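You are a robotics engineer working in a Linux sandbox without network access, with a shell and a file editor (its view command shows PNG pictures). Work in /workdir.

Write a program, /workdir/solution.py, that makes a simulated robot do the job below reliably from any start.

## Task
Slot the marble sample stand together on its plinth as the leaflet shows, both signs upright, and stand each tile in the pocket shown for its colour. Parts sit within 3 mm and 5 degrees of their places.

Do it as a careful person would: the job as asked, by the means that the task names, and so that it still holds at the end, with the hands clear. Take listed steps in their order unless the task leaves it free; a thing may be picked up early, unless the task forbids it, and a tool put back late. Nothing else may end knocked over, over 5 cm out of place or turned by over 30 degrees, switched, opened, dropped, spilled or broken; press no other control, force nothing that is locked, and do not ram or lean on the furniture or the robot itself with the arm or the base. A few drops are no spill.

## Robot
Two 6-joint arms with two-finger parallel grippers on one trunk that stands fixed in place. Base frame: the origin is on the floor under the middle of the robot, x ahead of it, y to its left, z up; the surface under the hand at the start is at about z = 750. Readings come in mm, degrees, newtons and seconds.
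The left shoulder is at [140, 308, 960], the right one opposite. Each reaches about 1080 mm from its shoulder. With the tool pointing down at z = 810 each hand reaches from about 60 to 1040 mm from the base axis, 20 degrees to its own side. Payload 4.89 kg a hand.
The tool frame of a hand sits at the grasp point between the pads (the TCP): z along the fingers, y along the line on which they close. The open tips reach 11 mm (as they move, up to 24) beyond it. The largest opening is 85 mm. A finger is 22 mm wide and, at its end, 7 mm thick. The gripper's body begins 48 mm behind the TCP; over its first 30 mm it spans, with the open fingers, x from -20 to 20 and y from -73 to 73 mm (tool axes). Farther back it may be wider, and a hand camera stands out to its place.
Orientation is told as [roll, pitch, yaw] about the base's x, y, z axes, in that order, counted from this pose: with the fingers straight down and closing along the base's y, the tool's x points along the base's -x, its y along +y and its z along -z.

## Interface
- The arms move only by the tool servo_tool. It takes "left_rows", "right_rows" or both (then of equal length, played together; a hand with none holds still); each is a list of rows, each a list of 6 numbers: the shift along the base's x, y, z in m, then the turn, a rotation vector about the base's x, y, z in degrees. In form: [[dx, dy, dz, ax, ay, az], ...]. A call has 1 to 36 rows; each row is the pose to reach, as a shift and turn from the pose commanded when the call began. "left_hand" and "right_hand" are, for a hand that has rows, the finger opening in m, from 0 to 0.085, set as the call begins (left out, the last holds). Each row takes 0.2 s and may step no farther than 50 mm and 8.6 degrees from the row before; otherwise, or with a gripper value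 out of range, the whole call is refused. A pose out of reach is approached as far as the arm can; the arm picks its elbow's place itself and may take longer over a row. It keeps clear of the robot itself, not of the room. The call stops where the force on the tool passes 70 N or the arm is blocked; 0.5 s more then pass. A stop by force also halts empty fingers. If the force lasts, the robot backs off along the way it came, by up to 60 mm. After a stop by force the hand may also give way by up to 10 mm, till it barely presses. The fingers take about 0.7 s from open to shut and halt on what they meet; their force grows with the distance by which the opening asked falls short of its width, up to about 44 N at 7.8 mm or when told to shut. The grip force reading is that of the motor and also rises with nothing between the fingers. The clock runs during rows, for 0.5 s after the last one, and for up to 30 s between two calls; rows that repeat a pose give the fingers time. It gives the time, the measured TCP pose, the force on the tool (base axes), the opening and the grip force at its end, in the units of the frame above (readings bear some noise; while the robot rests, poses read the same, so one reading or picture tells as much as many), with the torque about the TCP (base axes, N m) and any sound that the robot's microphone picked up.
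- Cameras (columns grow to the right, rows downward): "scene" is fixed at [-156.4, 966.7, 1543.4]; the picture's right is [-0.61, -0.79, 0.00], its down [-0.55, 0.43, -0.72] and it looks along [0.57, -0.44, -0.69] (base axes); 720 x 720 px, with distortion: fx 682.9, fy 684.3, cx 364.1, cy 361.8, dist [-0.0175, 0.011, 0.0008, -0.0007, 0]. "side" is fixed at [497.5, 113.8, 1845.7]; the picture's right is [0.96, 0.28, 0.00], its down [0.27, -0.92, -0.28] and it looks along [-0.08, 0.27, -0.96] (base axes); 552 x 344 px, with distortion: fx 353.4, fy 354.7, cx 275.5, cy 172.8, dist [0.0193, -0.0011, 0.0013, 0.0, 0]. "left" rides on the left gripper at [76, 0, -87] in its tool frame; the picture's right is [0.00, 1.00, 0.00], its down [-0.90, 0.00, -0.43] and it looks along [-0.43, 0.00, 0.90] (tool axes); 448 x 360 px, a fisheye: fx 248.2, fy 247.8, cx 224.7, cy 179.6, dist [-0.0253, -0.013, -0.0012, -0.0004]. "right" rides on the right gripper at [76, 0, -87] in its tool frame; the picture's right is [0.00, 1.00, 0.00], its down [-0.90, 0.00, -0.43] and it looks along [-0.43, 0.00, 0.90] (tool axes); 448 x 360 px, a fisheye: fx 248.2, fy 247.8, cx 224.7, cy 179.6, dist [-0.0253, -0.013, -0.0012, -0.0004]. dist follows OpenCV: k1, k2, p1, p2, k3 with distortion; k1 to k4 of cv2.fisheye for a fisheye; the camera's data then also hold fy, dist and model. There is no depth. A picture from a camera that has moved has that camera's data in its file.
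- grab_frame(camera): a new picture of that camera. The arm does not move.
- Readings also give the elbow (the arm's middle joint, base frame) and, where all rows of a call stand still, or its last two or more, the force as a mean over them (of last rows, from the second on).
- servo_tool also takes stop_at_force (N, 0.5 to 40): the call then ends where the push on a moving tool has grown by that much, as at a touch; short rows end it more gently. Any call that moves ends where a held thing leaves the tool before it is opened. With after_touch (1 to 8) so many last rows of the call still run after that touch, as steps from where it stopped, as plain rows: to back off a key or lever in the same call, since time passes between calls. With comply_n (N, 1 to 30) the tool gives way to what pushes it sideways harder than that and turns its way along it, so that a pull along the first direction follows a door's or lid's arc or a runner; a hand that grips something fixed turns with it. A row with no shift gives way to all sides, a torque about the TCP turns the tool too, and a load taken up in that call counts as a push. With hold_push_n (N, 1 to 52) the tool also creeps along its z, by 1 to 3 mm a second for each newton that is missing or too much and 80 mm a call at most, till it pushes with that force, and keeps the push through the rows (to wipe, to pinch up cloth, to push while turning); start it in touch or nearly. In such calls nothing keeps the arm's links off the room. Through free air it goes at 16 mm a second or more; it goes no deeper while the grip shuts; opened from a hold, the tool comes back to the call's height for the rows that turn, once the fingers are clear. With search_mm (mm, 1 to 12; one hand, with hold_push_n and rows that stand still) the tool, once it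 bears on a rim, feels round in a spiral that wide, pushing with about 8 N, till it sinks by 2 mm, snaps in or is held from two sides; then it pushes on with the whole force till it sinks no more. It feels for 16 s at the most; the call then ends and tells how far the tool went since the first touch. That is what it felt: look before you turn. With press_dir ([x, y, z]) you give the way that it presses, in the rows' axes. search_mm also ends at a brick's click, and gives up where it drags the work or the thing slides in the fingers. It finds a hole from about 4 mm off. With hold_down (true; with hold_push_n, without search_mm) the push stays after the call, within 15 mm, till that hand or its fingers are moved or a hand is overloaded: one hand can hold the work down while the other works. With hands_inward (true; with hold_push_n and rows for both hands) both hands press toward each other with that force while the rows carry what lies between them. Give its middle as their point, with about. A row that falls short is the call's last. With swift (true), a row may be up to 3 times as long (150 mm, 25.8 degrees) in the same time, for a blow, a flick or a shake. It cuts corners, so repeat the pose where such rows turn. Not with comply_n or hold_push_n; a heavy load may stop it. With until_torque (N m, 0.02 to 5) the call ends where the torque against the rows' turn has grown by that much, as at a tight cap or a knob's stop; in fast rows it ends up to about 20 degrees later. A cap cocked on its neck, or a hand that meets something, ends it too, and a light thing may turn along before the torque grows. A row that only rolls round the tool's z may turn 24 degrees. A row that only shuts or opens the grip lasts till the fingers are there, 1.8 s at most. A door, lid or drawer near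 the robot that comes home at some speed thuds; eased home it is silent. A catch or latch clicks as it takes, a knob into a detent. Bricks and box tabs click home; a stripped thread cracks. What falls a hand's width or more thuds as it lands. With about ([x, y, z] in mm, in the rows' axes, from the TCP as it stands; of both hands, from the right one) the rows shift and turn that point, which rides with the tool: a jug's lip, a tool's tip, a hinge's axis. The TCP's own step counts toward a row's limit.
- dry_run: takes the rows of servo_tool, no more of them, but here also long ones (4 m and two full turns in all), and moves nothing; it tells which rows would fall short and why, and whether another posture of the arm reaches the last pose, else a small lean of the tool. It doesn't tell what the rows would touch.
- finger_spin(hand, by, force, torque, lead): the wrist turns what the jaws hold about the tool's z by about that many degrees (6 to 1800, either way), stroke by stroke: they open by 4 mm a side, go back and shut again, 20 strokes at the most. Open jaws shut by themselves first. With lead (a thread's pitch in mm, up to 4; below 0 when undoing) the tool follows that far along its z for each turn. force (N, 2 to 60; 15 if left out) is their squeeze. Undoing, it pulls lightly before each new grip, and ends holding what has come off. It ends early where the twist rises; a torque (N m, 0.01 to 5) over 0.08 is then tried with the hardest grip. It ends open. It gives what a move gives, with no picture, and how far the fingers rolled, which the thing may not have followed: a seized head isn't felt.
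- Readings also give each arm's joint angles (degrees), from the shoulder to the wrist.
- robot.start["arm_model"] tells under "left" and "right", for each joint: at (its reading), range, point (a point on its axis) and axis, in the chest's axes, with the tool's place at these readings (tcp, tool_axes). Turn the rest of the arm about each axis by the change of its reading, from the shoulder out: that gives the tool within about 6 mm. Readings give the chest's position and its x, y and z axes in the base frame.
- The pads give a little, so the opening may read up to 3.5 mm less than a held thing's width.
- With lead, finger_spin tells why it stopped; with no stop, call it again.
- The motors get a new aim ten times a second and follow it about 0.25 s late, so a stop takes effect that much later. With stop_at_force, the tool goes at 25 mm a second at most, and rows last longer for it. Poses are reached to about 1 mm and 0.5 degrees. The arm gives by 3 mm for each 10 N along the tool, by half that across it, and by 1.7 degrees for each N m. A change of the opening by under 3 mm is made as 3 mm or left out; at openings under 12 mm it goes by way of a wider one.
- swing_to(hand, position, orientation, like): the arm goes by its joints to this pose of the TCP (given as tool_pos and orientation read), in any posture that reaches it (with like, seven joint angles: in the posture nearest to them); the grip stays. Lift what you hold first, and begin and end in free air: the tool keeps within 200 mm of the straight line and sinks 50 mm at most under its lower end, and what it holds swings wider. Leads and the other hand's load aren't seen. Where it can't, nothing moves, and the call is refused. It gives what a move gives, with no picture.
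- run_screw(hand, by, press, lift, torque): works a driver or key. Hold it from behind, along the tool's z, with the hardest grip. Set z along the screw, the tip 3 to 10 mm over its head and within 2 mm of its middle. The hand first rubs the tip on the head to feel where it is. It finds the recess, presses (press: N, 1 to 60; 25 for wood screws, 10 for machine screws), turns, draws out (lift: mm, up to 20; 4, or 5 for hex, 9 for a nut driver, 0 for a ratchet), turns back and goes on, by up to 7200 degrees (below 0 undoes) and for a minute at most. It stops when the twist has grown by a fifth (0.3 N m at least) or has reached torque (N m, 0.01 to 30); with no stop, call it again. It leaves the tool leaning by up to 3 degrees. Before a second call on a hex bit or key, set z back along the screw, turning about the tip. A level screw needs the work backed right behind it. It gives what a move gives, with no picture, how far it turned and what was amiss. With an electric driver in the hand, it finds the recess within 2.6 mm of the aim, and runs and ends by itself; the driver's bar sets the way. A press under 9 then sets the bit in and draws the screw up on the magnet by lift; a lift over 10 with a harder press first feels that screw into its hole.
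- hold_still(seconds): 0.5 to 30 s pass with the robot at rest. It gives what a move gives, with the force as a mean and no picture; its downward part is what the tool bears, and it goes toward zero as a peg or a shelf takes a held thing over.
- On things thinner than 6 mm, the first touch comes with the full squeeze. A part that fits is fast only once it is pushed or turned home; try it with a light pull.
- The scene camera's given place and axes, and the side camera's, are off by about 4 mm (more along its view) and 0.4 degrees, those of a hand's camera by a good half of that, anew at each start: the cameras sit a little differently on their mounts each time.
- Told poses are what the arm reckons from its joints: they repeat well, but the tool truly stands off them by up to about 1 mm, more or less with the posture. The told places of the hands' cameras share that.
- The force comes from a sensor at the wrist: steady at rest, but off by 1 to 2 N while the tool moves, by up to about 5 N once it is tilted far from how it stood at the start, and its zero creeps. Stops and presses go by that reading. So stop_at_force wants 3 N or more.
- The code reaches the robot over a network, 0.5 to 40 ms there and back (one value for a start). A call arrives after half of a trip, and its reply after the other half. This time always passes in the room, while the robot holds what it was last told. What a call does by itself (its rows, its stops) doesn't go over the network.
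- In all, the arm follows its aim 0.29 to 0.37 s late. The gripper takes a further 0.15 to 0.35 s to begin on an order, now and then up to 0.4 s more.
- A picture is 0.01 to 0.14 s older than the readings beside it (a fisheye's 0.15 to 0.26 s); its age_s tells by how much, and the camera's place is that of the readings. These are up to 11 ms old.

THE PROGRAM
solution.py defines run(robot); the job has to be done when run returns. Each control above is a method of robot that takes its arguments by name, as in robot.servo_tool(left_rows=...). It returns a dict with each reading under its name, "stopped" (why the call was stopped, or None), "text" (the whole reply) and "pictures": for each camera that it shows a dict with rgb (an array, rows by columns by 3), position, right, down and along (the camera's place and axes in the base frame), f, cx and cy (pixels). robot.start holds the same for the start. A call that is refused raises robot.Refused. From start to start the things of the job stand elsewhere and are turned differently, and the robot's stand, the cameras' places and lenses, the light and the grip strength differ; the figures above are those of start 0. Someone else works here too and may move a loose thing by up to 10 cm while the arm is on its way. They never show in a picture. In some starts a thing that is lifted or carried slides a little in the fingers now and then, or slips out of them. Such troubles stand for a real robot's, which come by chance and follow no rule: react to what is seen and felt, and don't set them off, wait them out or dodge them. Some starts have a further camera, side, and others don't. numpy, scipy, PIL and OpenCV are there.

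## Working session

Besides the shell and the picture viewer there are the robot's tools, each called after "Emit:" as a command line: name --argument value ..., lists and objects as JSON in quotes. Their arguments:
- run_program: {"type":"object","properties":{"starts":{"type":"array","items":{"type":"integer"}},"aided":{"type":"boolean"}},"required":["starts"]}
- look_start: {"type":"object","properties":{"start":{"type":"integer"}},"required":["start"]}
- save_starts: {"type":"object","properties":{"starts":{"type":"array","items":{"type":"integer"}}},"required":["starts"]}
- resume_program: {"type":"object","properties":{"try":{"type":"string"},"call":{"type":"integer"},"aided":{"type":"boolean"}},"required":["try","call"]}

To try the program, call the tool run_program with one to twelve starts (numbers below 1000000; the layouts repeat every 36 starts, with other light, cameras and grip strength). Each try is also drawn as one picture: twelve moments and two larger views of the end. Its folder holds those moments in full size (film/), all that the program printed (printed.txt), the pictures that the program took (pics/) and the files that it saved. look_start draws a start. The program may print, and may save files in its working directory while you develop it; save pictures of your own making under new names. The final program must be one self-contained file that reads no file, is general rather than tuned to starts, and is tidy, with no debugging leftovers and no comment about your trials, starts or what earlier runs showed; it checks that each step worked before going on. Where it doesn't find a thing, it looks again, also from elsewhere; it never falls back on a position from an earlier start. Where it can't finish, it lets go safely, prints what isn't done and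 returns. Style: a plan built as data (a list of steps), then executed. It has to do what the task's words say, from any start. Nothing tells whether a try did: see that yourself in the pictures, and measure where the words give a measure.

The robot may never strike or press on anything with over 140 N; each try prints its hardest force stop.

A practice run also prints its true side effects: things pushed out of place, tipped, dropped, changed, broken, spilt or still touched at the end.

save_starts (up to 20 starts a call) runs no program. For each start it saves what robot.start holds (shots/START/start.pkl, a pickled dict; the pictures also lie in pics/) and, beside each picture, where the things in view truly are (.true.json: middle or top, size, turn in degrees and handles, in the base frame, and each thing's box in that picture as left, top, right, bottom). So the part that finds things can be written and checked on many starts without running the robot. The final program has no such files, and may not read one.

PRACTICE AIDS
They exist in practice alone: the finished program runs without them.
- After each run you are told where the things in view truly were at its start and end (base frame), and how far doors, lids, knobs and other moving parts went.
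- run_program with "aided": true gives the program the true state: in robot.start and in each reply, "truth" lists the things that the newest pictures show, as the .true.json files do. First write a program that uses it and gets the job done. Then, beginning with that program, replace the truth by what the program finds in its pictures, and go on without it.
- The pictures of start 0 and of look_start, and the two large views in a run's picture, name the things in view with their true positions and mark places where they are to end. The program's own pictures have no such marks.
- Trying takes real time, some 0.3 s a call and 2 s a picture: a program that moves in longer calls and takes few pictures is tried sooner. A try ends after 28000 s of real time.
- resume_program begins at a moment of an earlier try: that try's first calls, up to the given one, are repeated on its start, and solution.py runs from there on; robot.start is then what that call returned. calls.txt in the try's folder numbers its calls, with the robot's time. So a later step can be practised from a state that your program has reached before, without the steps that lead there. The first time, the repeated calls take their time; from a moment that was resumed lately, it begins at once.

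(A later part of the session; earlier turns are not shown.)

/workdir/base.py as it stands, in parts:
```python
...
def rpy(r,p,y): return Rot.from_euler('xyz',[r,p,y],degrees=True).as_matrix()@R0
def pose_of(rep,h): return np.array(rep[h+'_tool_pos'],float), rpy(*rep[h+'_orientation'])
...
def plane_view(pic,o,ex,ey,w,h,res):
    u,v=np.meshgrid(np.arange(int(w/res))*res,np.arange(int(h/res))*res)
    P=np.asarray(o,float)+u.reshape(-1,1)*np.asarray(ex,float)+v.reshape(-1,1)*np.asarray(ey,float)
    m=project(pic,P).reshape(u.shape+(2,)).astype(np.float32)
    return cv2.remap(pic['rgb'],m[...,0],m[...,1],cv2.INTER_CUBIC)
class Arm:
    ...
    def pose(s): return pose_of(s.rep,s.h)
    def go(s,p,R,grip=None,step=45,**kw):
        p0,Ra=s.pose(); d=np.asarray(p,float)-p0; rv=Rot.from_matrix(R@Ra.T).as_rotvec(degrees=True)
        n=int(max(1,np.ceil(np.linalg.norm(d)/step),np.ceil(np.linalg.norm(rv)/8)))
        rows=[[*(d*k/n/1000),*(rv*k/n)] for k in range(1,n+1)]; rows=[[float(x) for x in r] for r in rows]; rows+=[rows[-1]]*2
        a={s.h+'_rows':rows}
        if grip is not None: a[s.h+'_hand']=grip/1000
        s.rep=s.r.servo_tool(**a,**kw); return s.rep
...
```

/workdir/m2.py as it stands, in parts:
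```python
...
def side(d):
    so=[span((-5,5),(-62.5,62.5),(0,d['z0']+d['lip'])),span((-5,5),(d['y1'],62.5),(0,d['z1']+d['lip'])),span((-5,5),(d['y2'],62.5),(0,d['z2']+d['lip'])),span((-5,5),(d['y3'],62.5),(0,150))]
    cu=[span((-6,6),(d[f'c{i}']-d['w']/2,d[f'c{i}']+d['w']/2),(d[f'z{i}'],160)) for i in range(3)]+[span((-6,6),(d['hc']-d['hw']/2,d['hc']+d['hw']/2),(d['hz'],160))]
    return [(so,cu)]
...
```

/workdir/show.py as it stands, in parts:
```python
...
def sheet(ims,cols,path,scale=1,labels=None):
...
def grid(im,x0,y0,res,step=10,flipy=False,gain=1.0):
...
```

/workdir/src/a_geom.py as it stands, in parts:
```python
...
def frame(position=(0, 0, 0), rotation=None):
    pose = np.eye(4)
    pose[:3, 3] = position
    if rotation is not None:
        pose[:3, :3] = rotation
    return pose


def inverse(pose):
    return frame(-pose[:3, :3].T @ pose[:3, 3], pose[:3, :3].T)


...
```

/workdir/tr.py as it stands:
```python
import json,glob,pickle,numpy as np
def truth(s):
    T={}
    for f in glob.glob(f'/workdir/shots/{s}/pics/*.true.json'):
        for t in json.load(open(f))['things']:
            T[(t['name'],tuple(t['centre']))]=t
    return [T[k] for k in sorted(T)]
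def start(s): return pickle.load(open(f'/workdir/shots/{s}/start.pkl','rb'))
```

```bash
cd /workdir
cat base.py > solution.py && cat >> solution.py <<'E'
CAM=np.array([76.,0,-87]); AL=np.array([-.4312,0,.9023])
def aim(target,dist,yaw,pitch):
    R=rpy(0,pitch,yaw); c=np.asarray(target,float)-R@AL*dist
    return c-R@CAM,R
def run(robot):
    L=Arm(robot,'left'); Rr=Arm(robot,'right'); out=[]; t0=time.time()
    def snap(a,name,other):
        t=time.time(); p=robot.grab_frame(camera=a.h)['pictures'][a.h]; p['name']=name; p['hand']=a.h; p['tcp']=a.pose(); p['other']=pose_of(a.rep,other.h); out.append(p)
        p['width']=a.rep[other.h+'_grip_width']; print(name,'pic',round(time.time()-t,2),round(time.time()-t0,1),a.rep['time'],a.rep['stopped'])
    Rr.go([450,-150,1050],rpy(0,0,0))
    L.go([450,400,1000],rpy(0,0,0))
    cp,cR=L.pose(); rng=np.random.default_rng(0)
    def step(d,rv,n=1,hold=0,tag='',**kw):
        nonlocal cp,cR
        d=np.array(d,float); rv=np.array(rv,float)
        rows=[[float(x) for x in (*(d*k/n/1000),*(rv*k/n))] for k in range(1,n+1)]; rows+=[rows[-1]]*hold
        t=time.time(); r=L.rep=robot.servo_tool(left_rows=rows,**kw); cp=cp+d; cR=Rot.from_rotvec(rv,degrees=True).as_matrix()@cR
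        show(tag+str(d.tolist())+str(rv.tolist()),t)
    def show(tag,t):
        p,R=L.pose(); print(tag,'err',(p-cp).round(2),Rot.from_matrix(R@cR.T).as_rotvec(degrees=True).round(2),L.rep['left_contact_force'],L.rep['time'],round(time.time()-t,2))
    def still():
        t=time.time(); L.rep=robot.hold_still(seconds=.5); show('  hold',t)
    still(); still()
    for k in range(4): step([0,0,0],[0,0,0])
    for k in range(5): step([.3,0,0],[0,0,0])
    for k in range(4): step([0,-.5,0],[0,0,.2])
    still()
    for k in range(4): step([0,0,-10*(-1)**k],[0,0,0],5)
    still()
    for k in range(4): step([0,0,-10*(-1)**k],[0,0,0],5,tag='sf',stop_at_force=5)
    for k in range(4):
        step([0,90*(-1)**k,0],[0,0,15*(-1)**k],2); still()
    # view the left gripper with the right camera
    L.go([480,230,960],rpy(0,0,90),grip=54)
    for yaw,pitch in ((90,-50),):
        Rr.go([450,-50,1050],rpy(0,0,60))
        Rr.go(*aim([480,230,1000],230,yaw,pitch)); snap(Rr,'g0',L)
    L.go([480,230,960],rpy(0,0,130)); Rr.rep=L.rep; snap(Rr,'g1',L)
    L.go([480,230,960],rpy(0,0,0)); Rr.rep=L.rep; snap(Rr,'g2',L)
    L.go([480,230,960],rpy(0,0,-90),grip=12); Rr.rep=L.rep; snap(Rr,'g3',L)
    Rr.go(*aim([480,230,950],190,90,-60)); snap(Rr,'g4',L)
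    L.go([480,230,960],rpy(0,0,-45)); Rr.rep=L.rep; snap(Rr,'g5',L)
    L.go([480,230,960],rpy(0,0,0)); Rr.rep=L.rep; snap(Rr,'g6',L)
    # lift the header and view it
    L.go([611,197,960],rpy(0,0,89),grip=25)
    L.go([611,197,808],rpy(0,0,89),stop_at_force=8)
    L.go([611,197,808],rpy(0,0,89),grip=0); print(L.rep['text'])
    L.go([611,197,960],rpy(0,0,89)); 
    L.go([520,290,960],rpy(0,0,0));  Rr.rep=L.rep; snap(Rr,'h0',L); snap(L,'h1',Rr); print(L.rep['text'])
    Rr.go(*aim([600,290,920],170,90,-50)); snap(Rr,'h2',L)
    pickle.dump(out,open('ex3.pkl','wb'))
    print('total',time.time()-t0)
E
```

```text
(no output)
```

Emit:
run_program --starts '[17]'

```text
start 17: the program ran to its end; ended at 83 s after 60 calls; force stops 0; side effects: ms sign is still touched; picture: runs/005_start17/film.png
truly, at the start (base frame, mm): slate plinth middle [508.0, 505.0, 760.0], turned -86.0 degrees; stepped side middle [538.0, 888.0, 829.0], turned -91.0 degrees; stepped side middle [509.0, 99.0, 829.0], turned -91.0 degrees; sample rail middle [357.0, 790.0, 774.0], turned -91.0 degrees; white marble tile middle [548.0, 273.0, 784.0], turned -91.0 degrees; pink marble tile middle [483.0, 808.0, 784.0], turned -91.0 degrees; yellow marble tile middle [486.0, 180.0, 784.0], turned -91.0 degrees; sample rail middle [414.0, 789.0, 774.0], turned -91.0 degrees; red marble tile middle [552.0, 713.0, 784.0], turned -91.0 degrees; green marble tile middle [428.0, 276.0, 784.0], turned -91.0 degrees; blue marble tile middle [553.0, 808.0, 784.0], turned -91.0 degrees; sample rail middle [376.0, 277.0, 774.0], turned 96.0 degrees; orange marble tile middle [546.0, 178.0, 784.0], turned -91.0 degrees; purple marble tile middle [488.0, 275.0, 784.0],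 turned -91.0 degrees; black marble tile middle [482.0, 713.0, 784.0], turned -91.0 degrees; header sign middle [611.0, 197.0, 779.0], turned -91.0 degrees
truly, at the end (base frame, mm): slate plinth middle [508.0, 505.0, 760.0], turned -86.0 degrees; stepped side middle [538.0, 888.0, 829.0], turned -91.0 degrees; stepped side middle [509.0, 99.0, 829.0], turned -91.0 degrees; sample rail middle [357.0, 790.0, 774.0], turned -91.0 degrees; white marble tile middle [548.0, 273.0, 784.0], turned -91.0 degrees; pink marble tile middle [483.0, 808.0, 784.0], turned -91.0 degrees; yellow marble tile middle [486.0, 180.0, 784.0], turned -91.0 degrees; sample rail middle [414.0, 789.0, 774.0], turned -91.0 degrees; red marble tile middle [552.0, 713.0, 784.0], turned -91.0 degrees; green marble tile middle [428.0, 276.0, 784.0], turned -91.0 degrees; blue marble tile middle [553.0, 808.0, 784.0], turned -91.0 degrees; sample rail middle [376.0, 277.0, 774.0], turned 96.0 degrees; orange marble tile middle [546.0, 178.0, 784.0], turned -91.0 degrees; purple marble tile middle [488.0, 275.0, 784.0], turned -91.0 degrees; black marble tile middle [482.0, 713.0, 784.0], turned -91.0 degrees; header sign middle [520.0, 291.0, 931.0], turned -180.0 degrees
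.0, 0.0] 33.5 1.36
[0.0, -90.0, 0.0][0.0, 0.0, -15.0] err [-0.6  0.3  0. ] [ 0.2  0.  -0.1] [0.4, 0.2, 0.3] 34.6 1.54
  hold err [-0.6  0.3  0.2] [-0.1 -0.  -0.1] [0.5, 0.6, -0.1] 35.6 1.22
[0.0, 90.0, 0.0][0.0, 0.0, 15.0] err [-0.4  0.9  0.3] [-0.29 -0.08 -0.  ] [0.3, -0.8, -0.2] 36.8 2.56
  hold err [-0.4  0.5  0.4] [-0.19 -0.05 -0.1 ] [0.3, -0.8, -0.1] 37.8 1.34
[0.0, -90.0, 0.0][0.0, 0.0, -15.0] err [-0.5  0.6 -0.1] [ 0.2  0.  -0. ] [0.1, 0.1, -0.1] 38.8 1.51
  hold err [-0.6  0.5  0.1] [-0.1 -0.  -0. ] [0.0, 0.1, -0.5] 39.8 1.31
g0 pic 2.42 66.1 48.5 None
g1 pic 1.11 69.9 50.7 None
g2 pic 1.74 78.0 55.2 None
g3 pic 1.1 83.2 58.6 None
g4 pic 1.3 86.2 60.1 None
g5 pic 1.57 90.7 62.3 None
g6 pic 1.09 94.9 64.5 None
time: 76.3
left_tool_pos: [610.8, 196.7, 807.6]
left_orientation: [-0.3, -0.4, 89.2]
left_contact_force: [0.4, -0.1, -0.1]
left_mean force: [0.34, -0.04, 0.06]
left_moment: [0.02, 0.07, -0.04]
left_grip_width: 5.9
left_gripper_force: 40.1
left_joint angles: [9.2, 29.1, 0.0, 106.9, 136.2, 90.4, 98.3]
left_elbow: [263.0, 380.1, 1331.0]
right_tool_pos: [480.0, 153.5, 986.8]
right_orientation: [0.4, -60.0, 89.7]
right_contact_force: [1.9, -1.1, -0.3]
right_mean force: [1.9, -1.16, -0.12]
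right_moment: [0.09, 0.16, 0.22]
right_grip_width: 85.1
right_gripper_force: 0.0
right_joint angles: [26.9, 27.7, 0.0, 110.1, 175.8, 39.3, -44.5]
right_elbow: [233.0, -324.0, 1336.0]
left joints allow a turn about the tool's z of: [270.0, -70.0]
chest position: [0.1, 0.1, 959.9]
chest axes: [[1.0, 0.0, 0.0], [0.0, 1.0, 0.0], [0.0, 0.0, 1.0]]
h0 pic 1.77 123.6 81.6 None
h1 pic 0.99 124.6 81.6 None
time: 81.6
left_tool_pos: [519.8, 290.4, 959.2]
left_orientation: [0.1, 0.3, 0.4]
left_contact_force: [0.4, -0.6, -0.8]
left_mean force: [0.43, -0.25, -0.51]
left_moment: [0.11, 0.05, -0.02]
left_grip_width: 5.9
left_gripper_force: 39.4
left_joint angles: [-0.5, 1.8, 0.0, 116.0, 117.5, 90.1, -0.1]
left_elbow: [73.0, 413.1, 1385.1]
right_tool_pos: [480.0, 153.4, 986.8]
right_orientation: [0.4, -60.0, 89.7]
right_contact_force: [1.2, -0.8, -0.4]
right_mean force: [1.24, -1.11, -0.4]
right_moment: [0.08, 0.13, 0.15]
right_grip_width: 85.1
right_gripper_force: 0.0
right_joint angles: [26.9, 27.7, 0.0, 110.1, 175.8, 39.3, -44.5]
right_elbow: [233.0, -324.0, 1336.0]
left joints allow a turn about the tool's z of: [170.0, -170.0]
chest position: [0.1, 0.1, 959.9]
chest axes: [[1.0, 0.0, 0.0], [0.0, 1.0, 0.0], [0.0, 0.0, 1.0]]
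h2 pic 1.15 129.4 83.4 None
total 129.36823415756226
```

```bash
cd /workdir; cat runs/005_start17/printed.txt | grep -v -e ^right_ -e chest -e elbow
```

```text
  hold err [-0.1  0.1  0.1] [0. 0. 0.] [0.3, 0.1, -0.2] 4.7 1.65
  hold err [-0.1  0.1  0. ] [0. 0. 0.] [0.3, 0.2, 0.1] 5.7 1.39
[0.0, 0.0, 0.0][0.0, 0.0, 0.0] err [-0.1  0.1  0. ] [0. 0. 0.] [0.2, 0.0, 0.1] 6.5 2.12
[0.0, 0.0, 0.0][0.0, 0.0, 0.0] err [-0.1  0.1  0. ] [0. 0. 0.] [0.2, 0.0, 0.0] 7.4 0.89
[0.0, 0.0, 0.0][0.0, 0.0, 0.0] err [-0.1  0.1  0.1] [0. 0. 0.] [-0.2, 0.4, -0.1] 8.2 0.84
[0.0, 0.0, 0.0][0.0, 0.0, 0.0] err [-0.1  0.1  0. ] [0. 0. 0.] [0.0, 0.2, 0.3] 9.0 0.88
[0.3, 0.0, 0.0][0.0, 0.0, 0.0] err [-0.4  0.1  0.1] [0. 0. 0.] [0.0, 0.3, 0.3] 9.8 0.72
[0.3, 0.0, 0.0][0.0, 0.0, 0.0] err [-0.7  0.1  0.1] [0. 0. 0.] [0.2, 0.0, 0.2] 10.7 0.83
[0.3, 0.0, 0.0][0.0, 0.0, 0.0] err [-0.4  0.8  0.1] [0. 0. 0.] [-0.1, 0.2, -0.2] 11.5 0.81
[0.3, 0.0, 0.0][0.0, 0.0, 0.0] err [0.1 0.3 0. ] [0. 0. 0.] [0.7, -0.1, 0.2] 12.3 1.73
[0.3, 0.0, 0.0][0.0, 0.0, 0.0] err [-0.3  0.3 -0.1] [0. 0. 0.] [0.5, 0.0, 0.0] 13.2 1.06
[0.0, -0.5, 0.0][0.0, 0.0, 0.2] err [-0.3  0.8 -0.1] [ 0.   0.  -0.2] [0.3, 0.1, 0.3] 14.0 1.34
[0.0, -0.5, 0.0][0.0, 0.0, 0.2] err [-0.2  0.   0.1] [0.  0.  0.1] [0.1, 0.0, 0.1] 14.8 0.69
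[0.0, -0.5, 0.0][0.0, 0.0, 0.2] err [-0.2  0.6  0.1] [ 0.   0.  -0.1] [0.1, 0.1, -0.1] 15.6 1.15
[0.0, -0.5, 0.0][0.0, 0.0, 0.2] err [-0.2  1.1  0.1] [ 0.   0.  -0.3] [0.0, 0.0, -0.1] 16.5 1.01
  hold err [-0.2  1.1  0.1] [ 0.   0.  -0.3] [0.3, -0.3, -0.3] 17.5 0.9
[0.0, 0.0, -10.0][0.0, 0.0, 0.0] err [-0.1  0.2  0.3] [0.  0.  0.2] [-0.1, 0.0, 0.5] 19.1 2.73
[0.0, 0.0, 10.0][0.0, 0.0, 0.0] err [-0.2  0.2  0.5] [0.  0.  0.2] [0.8, 0.2, -0.6] 20.7 2.32
[0.0, 0.0, -10.0][0.0, 0.0, 0.0] err [-0.1  0.   0.2] [0.  0.  0.2] [0.3, -0.1, -0.1] 22.4 2.37
[0.0, 0.0, 10.0][0.0, 0.0, 0.0] err [-0.6  0.2  0.2] [0.  0.  0.2] [0.3, -0.1, -0.8] 24.0 2.18
  hold err [-0.7  0.2  0. ] [0.  0.  0.2] [0.1, 0.0, -0.9] 25.0 1.62
sf[0.0, 0.0, -10.0][0.0, 0.0, 0.0] err [-0.2  0.4 -0.2] [0.  0.  0.2] [0.1, 0.1, 0.1] 26.6 1.41
sf[0.0, 0.0, 10.0][0.0, 0.0, 0.0] err [-0.5  0.5  0.1] [0.  0.  0.2] [0.1, 0.3, -0.9] 28.3 1.91
sf[0.0, 0.0, -10.0][0.0, 0.0, 0.0] err [-0.4  0.5 -0.2] [0.  0.  0.2] [0.4, 0.1, 0.3] 29.9 1.89
sf[0.0, 0.0, 10.0][0.0, 0.0, 0.0] err [-0.8  0.3  0.1] [0.  0.  0.2] [0.2, 0.3, -0.5] 31.5 2.4
[0.0, 90.0, 0.0][0.0, 0.0, 15.0] err [-0.6  0.1  0.5] [-0.38 -0.11 -0.1 ] [0.9, -0.9, 0.0] 32.5 1.57
  hold err [-0.5  0.1  0.3] [-0.19 -0.05 -0.1 ] [0.5, -1.0, 0.0] 33.5 1.36
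[0.0, -90.0, 0.0][0.0, 0.0, -15.0] err [-0.6  0.3  0. ] [ 0.2  0.  -0.1] [0.4, 0.2, 0.3] 34.6 1.54
  hold err [-0.6  0.3  0.2] [-0.1 -0.  -0.1] [0.5, 0.6, -0.1] 35.6 1.22
[0.0, 90.0, 0.0][0.0, 0.0, 15.0] err [-0.4  0.9  0.3] [-0.29 -0.08 -0.  ] [0.3, -0.8, -0.2] 36.8 2.56
  hold err [-0.4  0.5  0.4] [-0.19 -0.05 -0.1 ] [0.3, -0.8, -0.1] 37.8 1.34
[0.0, -90.0, 0.0][0.0, 0.0, -15.0] err [-0.5  0.6 -0.1] [ 0.2  0.  -0. ] [0.1, 0.1, -0.1] 38.8 1.51
  hold err [-0.6  0.5  0.1] [-0.1 -0.  -0. ] [0.0, 0.1, -0.5] 39.8 1.31
g0 pic 2.42 66.1 48.5 None
g1 pic 1.11 69.9 50.7 None
g2 pic 1.74 78.0 55.2 None
g3 pic 1.1 83.2 58.6 None
g4 pic 1.3 86.2 60.1 None
g5 pic 1.57 90.7 62.3 None
g6 pic 1.09 94.9 64.5 None
time: 76.3
left_tool_pos: [610.8, 196.7, 807.6]
left_orientation: [-0.3, -0.4, 89.2]
left_contact_force: [0.4, -0.1, -0.1]
left_mean force: [0.34, -0.04, 0.06]
left_moment: [0.02, 0.07, -0.04]
left_grip_width: 5.9
left_gripper_force: 40.1
left_joint angles: [9.2, 29.1, 0.0, 106.9, 136.2, 90.4, 98.3]
left joints allow a turn about the tool's z of: [270.0, -70.0]
h0 pic 1.77 123.6 81.6 None
h1 pic 0.99 124.6 81.6 None
time: 81.6
left_tool_pos: [519.8, 290.4, 959.2]
left_orientation: [0.1, 0.3, 0.4]
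left_contact_force: [0.4, -0.6, -0.8]
left_mean force: [0.43, -0.25, -0.51]
left_moment: [0.11, 0.05, -0.02]
left_grip_width: 5.9
left_gripper_force: 39.4
left_joint angles: [-0.5, 1.8, 0.0, 116.0, 117.5, 90.1, -0.1]
left joints allow a turn about the tool's z of: [170.0, -170.0]
h2 pic 1.15 129.4 83.4 None
total 129.36823415756226
```

```bash
cd /workdir && cat > m6.py <<'E'
from meas import *
from base import plane_view
P={p['name']:p for p in pickle.load(open('runs/005_start17/ex3.pkl','rb'))}
a=np.radians(25.5)
M=frame((76,0,-87),np.array([[0,1,0],[-np.cos(a),0,-np.sin(a)],[-np.sin(a),0,np.cos(a)]]).T)
def rel(p):
    C=inverse(frame(*p['other']))@frame(*p['tcp'])@M
    q=dict(p); q['position']=C[:3,3]; q['right'],q['down'],q['along']=C[:3,:3].T; print(p['name'],C[:3,3].round(),p['width']); return q
g=lambda im:(255*(im/255.)**.6)
A=[grid(g(plane_view(rel(P['g4']),(-7.5,-80,-110),Y,Z,160,150,.34)),-80,-110,.34),
   grid(g(plane_view(rel(P['g0']),(7.5,-80,-110),Y,Z,160,150,.34)),-80,-110,.34),
   grid(g(plane_view(rel(P['g6']),(-80,-14,-110),X,Z,160,150,.34)),-80,-110,.34),
   grid(g(plane_view(rel(P['g2']),(-110,0,-270),X,Z,260,300,.6)),-110,-270,.6,20),
   grid(g(plane_view(rel(P['g0']),(76,-110,-270),Y,Z,260,300,.6)),-110,-270,.6,20),
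   grid(g(plane_view(rel(P['h2']),(-135,-3,-40),X,Z,140,110,.3)),-135,-40,.3)]
sheet(A,3,'v/a.png')
E
python3 m6.py
```

```text
g4 [-190.   -1.   -5.] 12.1
g0 [223.   0. -97.] 54.4
g6 [  -1. -190.   -4.] 12.1
g2 [   0. -223.  -98.] 54.4
g0 [223.   0. -97.] 54.4
h2 [ -78. -165.   -4.] 5.9
```

View /workdir/v/a.png

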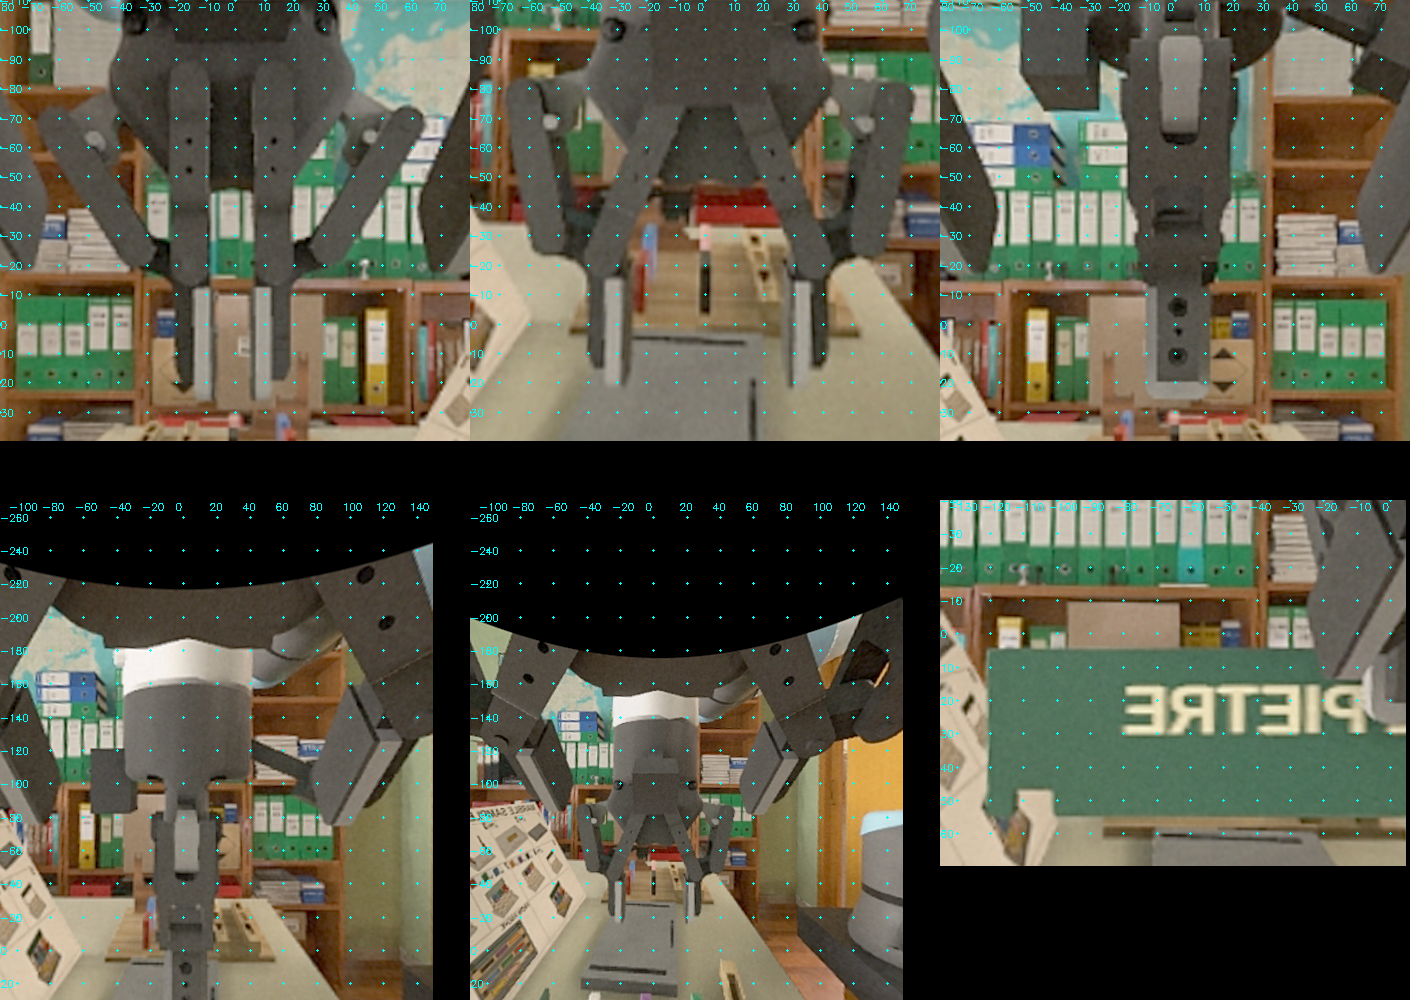

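```bash
cd /workdir
cat base.py > solution.py && cat >> solution.py <<'E'
def run(robot):
    L=Arm(robot,'left'); log=[]
    cp,cR=L.pose(); print(cp, L.rep['left_orientation'])
    def step(d,rv,n=1):
        nonlocal cp,cR
        d=np.array(d,float); rv=np.array(rv,float)
        rows=[[float(x) for x in (*(d*k/n/1000),*(rv*k/n))] for k in range(1,n+1)]
        r=L.rep=robot.servo_tool(left_rows=rows); cp=cp+d; cR=Rot.from_rotvec(rv,degrees=True).as_matrix()@cR
        log.append((cp,cR,*L.pose(),r['left_joint angles']))
    for k in range(12): step([.25,0,0],[0,0,0])
    for k in range(12): step([0,.25,0],[0,0,.1])
    for k in range(10): step([0,0,.25],[.13,0,0])
    step([30,20,0],[0,10,30],4)
    for k in range(12): step([.25,0,0],[0,.12,0])
    for k in range(6): step([0,0,-3],[0,0,0])
    pickle.dump(log,open('log.pkl','wb'))
E
```

```text
(no output)
```

Emit:
run_program --starts '[17,1]'

```text
start 17: the program ran to its end; ended at 45 s after 53 calls; force stops 0; side effects: none; picture: runs/006_start17/film.png
truly, at the start (base frame, mm): slate plinth middle [508.0, 505.0, 760.0], turned -86.0 degrees; stepped side middle [538.0, 888.0, 829.0], turned -91.0 degrees; stepped side middle [509.0, 99.0, 829.0], turned -91.0 degrees; sample rail middle [357.0, 790.0, 774.0], turned -91.0 degrees; white marble tile middle [548.0, 273.0, 784.0], turned -91.0 degrees; pink marble tile middle [483.0, 808.0, 784.0], turned -91.0 degrees; yellow marble tile middle [486.0, 180.0, 784.0], turned -91.0 degrees; sample rail middle [414.0, 789.0, 774.0], turned -91.0 degrees; red marble tile middle [552.0, 713.0, 784.0], turned -91.0 degrees; green marble tile middle [428.0, 276.0, 784.0], turned -91.0 degrees; blue marble tile middle [553.0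, 808.0, 784.0], turned -91.0 degrees; sample rail middle [376.0, 277.0, 774.0], turned 96.0 degrees; orange marble tile middle [546.0, 178.0, 784.0], turned -91.0 degrees; purple marble tile middle [488.0, 275.0, 784.0], turned -91.0 degrees; black marble tile middle [482.0, 713.0, 784.0], turned -91.0 degrees; header sign middle [611.0, 197.0, 779.0], turned -91.0 degrees
truly, at the end (base frame, mm): slate plinth middle [508.0, 505.0, 760.0], turned -86.0 degrees; stepped side middle [538.0, 888.0, 829.0], turned -91.0 degrees; stepped side middle [509.0, 99.0, 829.0], turned -91.0 degrees; sample rail middle [357.0, 790.0, 774.0], turned -91.0 degrees; white marble tile middle [548.0, 273.0, 784.0], turned -91.0 degrees; pink marble tile middle [483.0, 808.0, 784.0], turned -91.0 degrees; yellow marble tile middle [486.0, 180.0, 784.0], turned -91.0 degrees; sample rail middle [414.0, 789.0, 774.0], turned -91.0 degrees; red marble tile middle [552.0, 713.0, 784.0], turned -91.0 degrees; green marble tile middle [428.0, 276.0, 784.0], turned -91.0 degrees; blue marble tile middle [553.0, 808.0, 784.0], turned -91.0 degrees; sample rail middle [376.0, 277.0, 774.0], turned 96.0 degrees; orange marble tile middle [546.0, 178.0, 784.0], turned -91.0 degrees; purple marble tile middle [488.0, 275.0, 784.0], turned -91.0 degrees; black marble tile middle [482.0, 713.0, 784.0], turned -91.0 degrees; header sign middle [611.0, 197.0, 779.0], turned -91.0 degrees
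[ 377.7  460.7 1010. ] [0.0, 0.0, 0.0]

start 1: the program ran to its end; ended at 47 s after 53 calls; force stops 0; side effects: none; picture: runs/006_start1/film.png
truly, at the start (base frame, mm): slate plinth middle [750.0, -103.0, 760.0], turned -133.0 degrees; stepped side middle [1033.0, 171.0, 829.0], turned -134.0 degrees; stepped side middle [466.0, -378.0, 829.0], turned -137.0 degrees; sample rail middle [834.0, 223.0, 774.0], turned -134.0 degrees; white marble tile middle [618.0, -284.0, 784.0], turned -137.0 degrees; pink marble tile middle [938.0, 151.0, 784.0], turned -134.0 degrees; yellow marble tile middle [507.0, -305.0, 784.0], turned -137.0 degrees; sample rail middle [906.0, 211.0, 774.0], turned 54.0 degrees; red marble tile middle [924.0, 34.0, 784.0], turned -134.0 degrees; green marble tile middle [536.0, -196.0, 784.0], turned -137.0 degrees; blue marble tile middle [989.0, 103.0, 784.0], turned -134.0 degrees; sample rail middle [391.0, -221.0, 774.0], turned -138.0 degrees; orange marble tile middle [548.0, -349.0, 784.0], turned -137.0 degrees; purple marble tile middle [577.0, -240.0, 784.0], turned -137.0 degrees; black marble tile middle [873.0, 82.0, 784.0], turned -134.0 degrees; header sign middle [607.0, -383.0, 779.0], turned -137.0 degrees
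truly, at the end (base frame, mm): slate plinth middle [750.0, -103.0, 760.0], turned -133.0 degrees; stepped side middle [1033.0, 171.0, 829.0], turned -134.0 degrees; stepped side middle [466.0, -378.0, 829.0], turned -137.0 degrees; sample rail middle [834.0, 223.0, 774.0], turned -134.0 degrees; white marble tile middle [618.0, -284.0, 784.0], turned -137.0 degrees; pink marble tile middle [938.0, 151.0, 784.0], turned -134.0 degrees; yellow marble tile middle [507.0, -305.0, 784.0], turned -137.0 degrees; sample rail middle [906.0, 211.0, 774.0], turned 54.0 degrees; red marble tile middle [924.0, 34.0, 784.0], turned -134.0 degrees; green marble tile middle [536.0, -196.0, 784.0], turned -137.0 degrees; blue marble tile middle [989.0, 103.0, 784.0], turned -134.0 degrees; sample rail middle [391.0, -221.0, 774.0], turned -138.0 degrees; orange marble tile middle [548.0, -349.0, 784.0], turned -137.0 degrees; purple marble tile middle [577.0, -240.0, 784.0], turned -137.0 degrees; black marble tile middle [873.0, 82.0, 784.0], turned -134.0 degrees; header sign middle [607.0, -383.0, 779.0], turned -137.0 degrees
[ 600.7  139.  1098.4] [0.0, -0.1, 0.0]
```

```bash
cd /workdir; ls runs; python3 -c "
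from base import *
import glob
np.set_printoptions(suppress=True,precision=2,linewidth=200)
Ls=[pickle.load(open(f,'rb')) for f in sorted(glob.glob('runs/*/log.pkl'))]
for k in range(len(Ls[0])):
    o=[]
    for L in Ls:
        cp,cR,p,R,j=L[k]; b=L[0] if k<34 else L[34]
        if L is Ls[0]: o.append(' '.join('%5.2f'%x for x in (*(cp-b[0]),*Rot.from_matrix(cR@b[1].T).as_rotvec(degrees=True))))
        o.append(' '.join('%4.1f'%x for x in (*(p-b[0]),*Rot.from_matrix(R@b[1].T).as_rotvec(degrees=True))))
    print(k,' | '.join(o))
print([L[0][2] for L in Ls])
"
```

```text
003_start17
004_start17
005_start17
006_start1
006_start17
0  0.00  0.00  0.00  0.00  0.00  0.00 | -0.2 -0.1  0.0  0.0  0.0  0.0 | -0.3  0.1  0.0  0.0  0.0  0.0
1  0.25  0.00  0.00  0.00  0.00  0.00 | -0.2 -0.1  0.0  0.0  0.0  0.0 | -0.3  0.1  0.0  0.0  0.0  0.0
2  0.50  0.00  0.00  0.00  0.00  0.00 | -0.2 -0.1  0.0  0.0  0.0  0.0 | -0.3  0.1  0.0  0.0  0.0  0.0
3  0.75  0.00  0.00  0.00  0.00  0.00 |  0.8  0.4 -0.4  0.0  0.0  0.0 | -0.3  0.1  0.0  0.0  0.0  0.0
4  1.00  0.00  0.00  0.00  0.00  0.00 |  0.8  0.3 -0.3  0.0  0.0  0.0 |  1.1  0.0  0.0  0.0  0.0  0.0
5  1.25  0.00  0.00  0.00  0.00  0.00 |  0.8  0.4 -0.4  0.0  0.0  0.0 |  0.9  0.0  0.0  0.0  0.0  0.0
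6  1.50  0.00  0.00  0.00  0.00  0.00 |  0.8  0.3 -0.4  0.0  0.0  0.0 |  0.9  0.0  0.0  0.0  0.0  0.0
7  1.75  0.00  0.00  0.00  0.00  0.00 |  0.8  0.4 -0.4  0.0  0.0  0.0 |  0.9  0.0  0.0  0.0  0.0  0.0
8  2.00  0.00  0.00  0.00  0.00  0.00 |  1.8  0.5 -0.1  0.0  0.0  0.0 |  0.9  0.0  0.0  0.0  0.0  0.0
9  2.25  0.00  0.00  0.00  0.00  0.00 |  1.8  0.5 -0.1  0.0  0.0  0.0 |  2.1  0.1  0.0  0.0  0.0  0.0
10  2.50  0.00  0.00  0.00  0.00  0.00 |  1.8  0.5 -0.1  0.0  0.0  0.0 |  1.9  0.1 -0.1  0.0  0.0  0.0
11  2.75  0.00  0.00  0.00  0.00  0.00 |  1.8  0.5 -0.1  0.0  0.0  0.0 |  1.9  0.1 -0.1  0.0  0.0  0.0
12  2.75  0.25  0.00 -0.00  0.00  0.10 |  1.8  0.5 -0.1  0.0  0.0  0.0 |  1.9  0.1 -0.1  0.0  0.0  0.0
13  2.75  0.50  0.00  0.00  0.00  0.20 |  1.8  0.5 -0.1  0.0  0.0  0.0 |  1.9  0.1 -0.1  0.0  0.0  0.0
14  2.75  0.75  0.00 -0.00  0.00  0.30 |  1.8  0.5 -0.1  0.0  0.0  0.0 |  1.9  0.1 -0.1  0.0  0.0  0.0
15  2.75  1.00  0.00  0.00  0.00  0.40 |  2.6  0.7 -0.3 -0.0 -0.0  0.5 |  1.9  0.1 -0.1  0.0  0.0  0.5
16  2.75  1.25  0.00  0.00  0.00  0.50 |  2.5  0.7 -0.3 -0.0 -0.0  0.5 |  1.9  1.4  0.1  0.0  0.0  0.5
17  2.75  1.50  0.00 -0.00  0.00  0.60 |  2.6  1.6 -0.3 -0.0 -0.0  0.5 |  1.9  1.4  0.1  0.0  0.0  0.5
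18  2.75  1.75  0.00  0.00  0.00  0.70 |  2.6  1.5 -0.2 -0.0 -0.0  0.5 |  1.9  1.4  0.1  0.0  0.0  0.5
19  2.75  2.00  0.00 -0.00  0.00  0.80 |  2.6  1.5 -0.3 -0.0 -0.0  0.5 |  1.9  1.4  0.1  0.0  0.0  0.5
20  2.75  2.25  0.00 -0.00  0.00  0.90 |  2.6  1.5 -0.3 -0.0  0.0  1.0 |  1.9  1.4  0.1  0.0  0.0  1.0
21  2.75  2.50  0.00  0.00  0.00  1.00 |  2.6  1.5 -0.3 -0.0  0.0  1.0 |  1.9  1.4  0.1  0.0  0.0  1.0
22  2.75  2.75  0.00  0.00  0.00  1.10 |  2.2  2.6 -0.2 -0.0  0.0  1.0 |  2.4  2.2  0.1  0.0  0.0  1.0
23  2.75  3.00  0.00  0.00  0.00  1.20 |  2.2  2.6 -0.2 -0.0  0.0  1.0 |  2.4  2.2  0.1  0.0  0.0  1.0
24  2.75  3.00  0.25  0.13 -0.00  1.20 |  2.2  2.6 -0.2 -0.0  0.0  1.0 |  2.4  2.2  0.1  0.0  0.0  1.0
25  2.75  3.00  0.50  0.26 -0.00  1.20 |  2.2  2.6 -0.2 -0.0  0.0  1.0 |  2.4  2.2  0.1  0.0  0.0  1.0
26  2.75  3.00  0.75  0.39 -0.00  1.20 |  2.4  2.7  1.1  0.5  0.1  1.0 |  1.9  2.8  1.0  0.0  0.0  1.0
27  2.75  3.00  1.00  0.52 -0.01  1.20 |  2.4  2.7  1.0  0.5  0.1  1.0 |  1.9  2.7  0.9  0.7  0.0  1.0
28  2.75  3.00  1.25  0.65 -0.01  1.20 |  2.4  2.7  1.0  0.5  0.1  1.0 |  1.9  2.6  0.9  0.7  0.0  1.0
29  2.75  3.00  1.50  0.78 -0.01  1.20 |  2.4  2.7  1.0  0.5  0.1  1.0 |  1.9  2.6  0.9  0.7  0.0  1.0
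30  2.75  3.00  1.75  0.91 -0.01  1.20 |  2.4  2.6  1.1  1.0  0.2  1.0 |  1.9  2.7  1.8  0.7  0.1  1.0
31  2.75  3.00  2.00  1.04 -0.01  1.20 |  2.4  2.4  1.7  1.0  0.2  1.0 |  1.9  2.7  1.8  0.7  0.1  1.0
32  2.75  3.00  2.25  1.17 -0.01  1.20 |  2.4  2.4  1.7  1.0  0.2  1.0 |  1.9  2.7  1.8  1.3  0.1  1.0
33  2.75  3.00  2.50  1.30 -0.01  1.20 |  2.4  2.4  1.7  1.0  0.2  1.0 |  1.9  2.7  1.9  1.3  0.1  1.0
34  0.00  0.00  0.00  0.00  0.00  0.00 | -0.4 -0.2  0.1 -0.2  0.2  0.1 | -0.8 -0.8 -0.4  0.1  0.0  0.1
35  0.25  0.00  0.00 -0.00  0.12 -0.00 | -0.4  0.0 -0.2 -0.2  0.2  0.0 | -0.9 -0.7 -0.4  0.0 -0.0 -0.0
36  0.50  0.00  0.00 -0.00  0.24 -0.00 | -0.4  0.0 -0.1 -0.2  0.2  0.0 | -0.2 -0.9 -0.5  0.0 -0.0 -0.0
37  0.75  0.00  0.00 -0.00  0.36 -0.00 | -0.4  0.0 -0.2 -0.2  0.2  0.0 | -0.2 -0.9 -0.5  0.0 -0.0 -0.0
38  1.00  0.00  0.00 -0.00  0.48 -0.00 |  0.8 -0.5 -0.4 -0.2  0.2  0.0 |  0.5 -0.3 -0.6  0.0  0.8  0.0
39  1.25  0.00  0.00 -0.00  0.60 -0.00 |  0.9 -0.7 -0.5  0.2  0.8 -0.0 |  0.6 -0.3 -0.4  0.1  0.7 -0.1
40  1.50  0.00  0.00 -0.00  0.72 -0.00 |  0.8 -0.7 -0.4  0.2  0.8 -0.0 |  0.6 -0.3 -0.4  0.1  0.7 -0.1
41  1.75  0.00  0.00  0.00  0.84 -0.00 |  0.8 -0.7 -0.4  0.2  0.8 -0.0 |  0.6 -0.3 -0.4  0.1  0.7 -0.1
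42  2.00  0.00  0.00  0.00  0.96 -0.00 |  0.8 -0.7 -0.4  0.2  0.8 -0.0 |  0.6 -0.3 -0.4  0.1  0.7 -0.1
43  2.25  0.00  0.00  0.00  1.08 -0.00 |  1.0 -0.6 -0.4  0.1  1.3 -0.0 |  1.4 -1.0 -0.4  0.1  0.7 -0.1
44  2.50  0.00  0.00  0.00  1.20 -0.00 |  2.0 -0.5 -0.6  0.1  1.3 -0.0 |  1.6 -0.9 -0.5 -0.1  1.4 -0.0
45  2.75  0.00  0.00  0.00  1.32 -0.00 |  2.0 -0.5 -0.6  0.1  1.2 -0.0 |  1.6 -1.0 -0.5 -0.1  1.4 -0.0
46  3.00  0.00  0.00  0.00  1.44 -0.00 |  2.0 -0.5 -0.6  0.1  1.2 -0.0 |  1.6 -1.0 -0.5 -0.1  1.4 -0.0
47  3.00  0.00 -3.00  0.00  1.44 -0.00 |  2.0 -0.4 -3.6  0.1  1.3 -0.0 |  1.3 -0.7 -3.7 -0.1  1.4 -0.0
48  3.00  0.00 -6.00  0.00  1.44 -0.00 |  1.9 -0.3 -6.9  0.1  1.3 -0.0 |  1.6 -0.8 -6.5 -0.1  1.4 -0.0
49  3.00  0.00 -9.00  0.00  1.44 -0.00 |  1.8 -0.5 -9.8  0.1  1.3 -0.0 |  1.7 -0.7 -9.1 -0.1  1.4 -0.0
50  3.00  0.00 -12.00  0.00  1.44 -0.00 |  2.0 -0.6 -12.9  0.1  1.3 -0.0 |  1.7 -0.6 -12.2 -0.1  1.4 -0.0
51  3.00  0.00 -15.00  0.00  1.44 -0.00 |  2.0 -0.3 -16.1  0.1  1.3 -0.0 |  1.5 -0.9 -15.1 -0.1  1.4 -0.0
52  3.00  0.00 -18.00  0.00  1.44 -0.00 |  1.8 -0.4 -18.7  0.1  1.3 -0.0 |  1.6 -0.6 -18.6 -0.1  1.4 -0.0
[array([ 600.7,  138.9, 1098.4]), array([ 377.6,  460.8, 1010. ])]
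```

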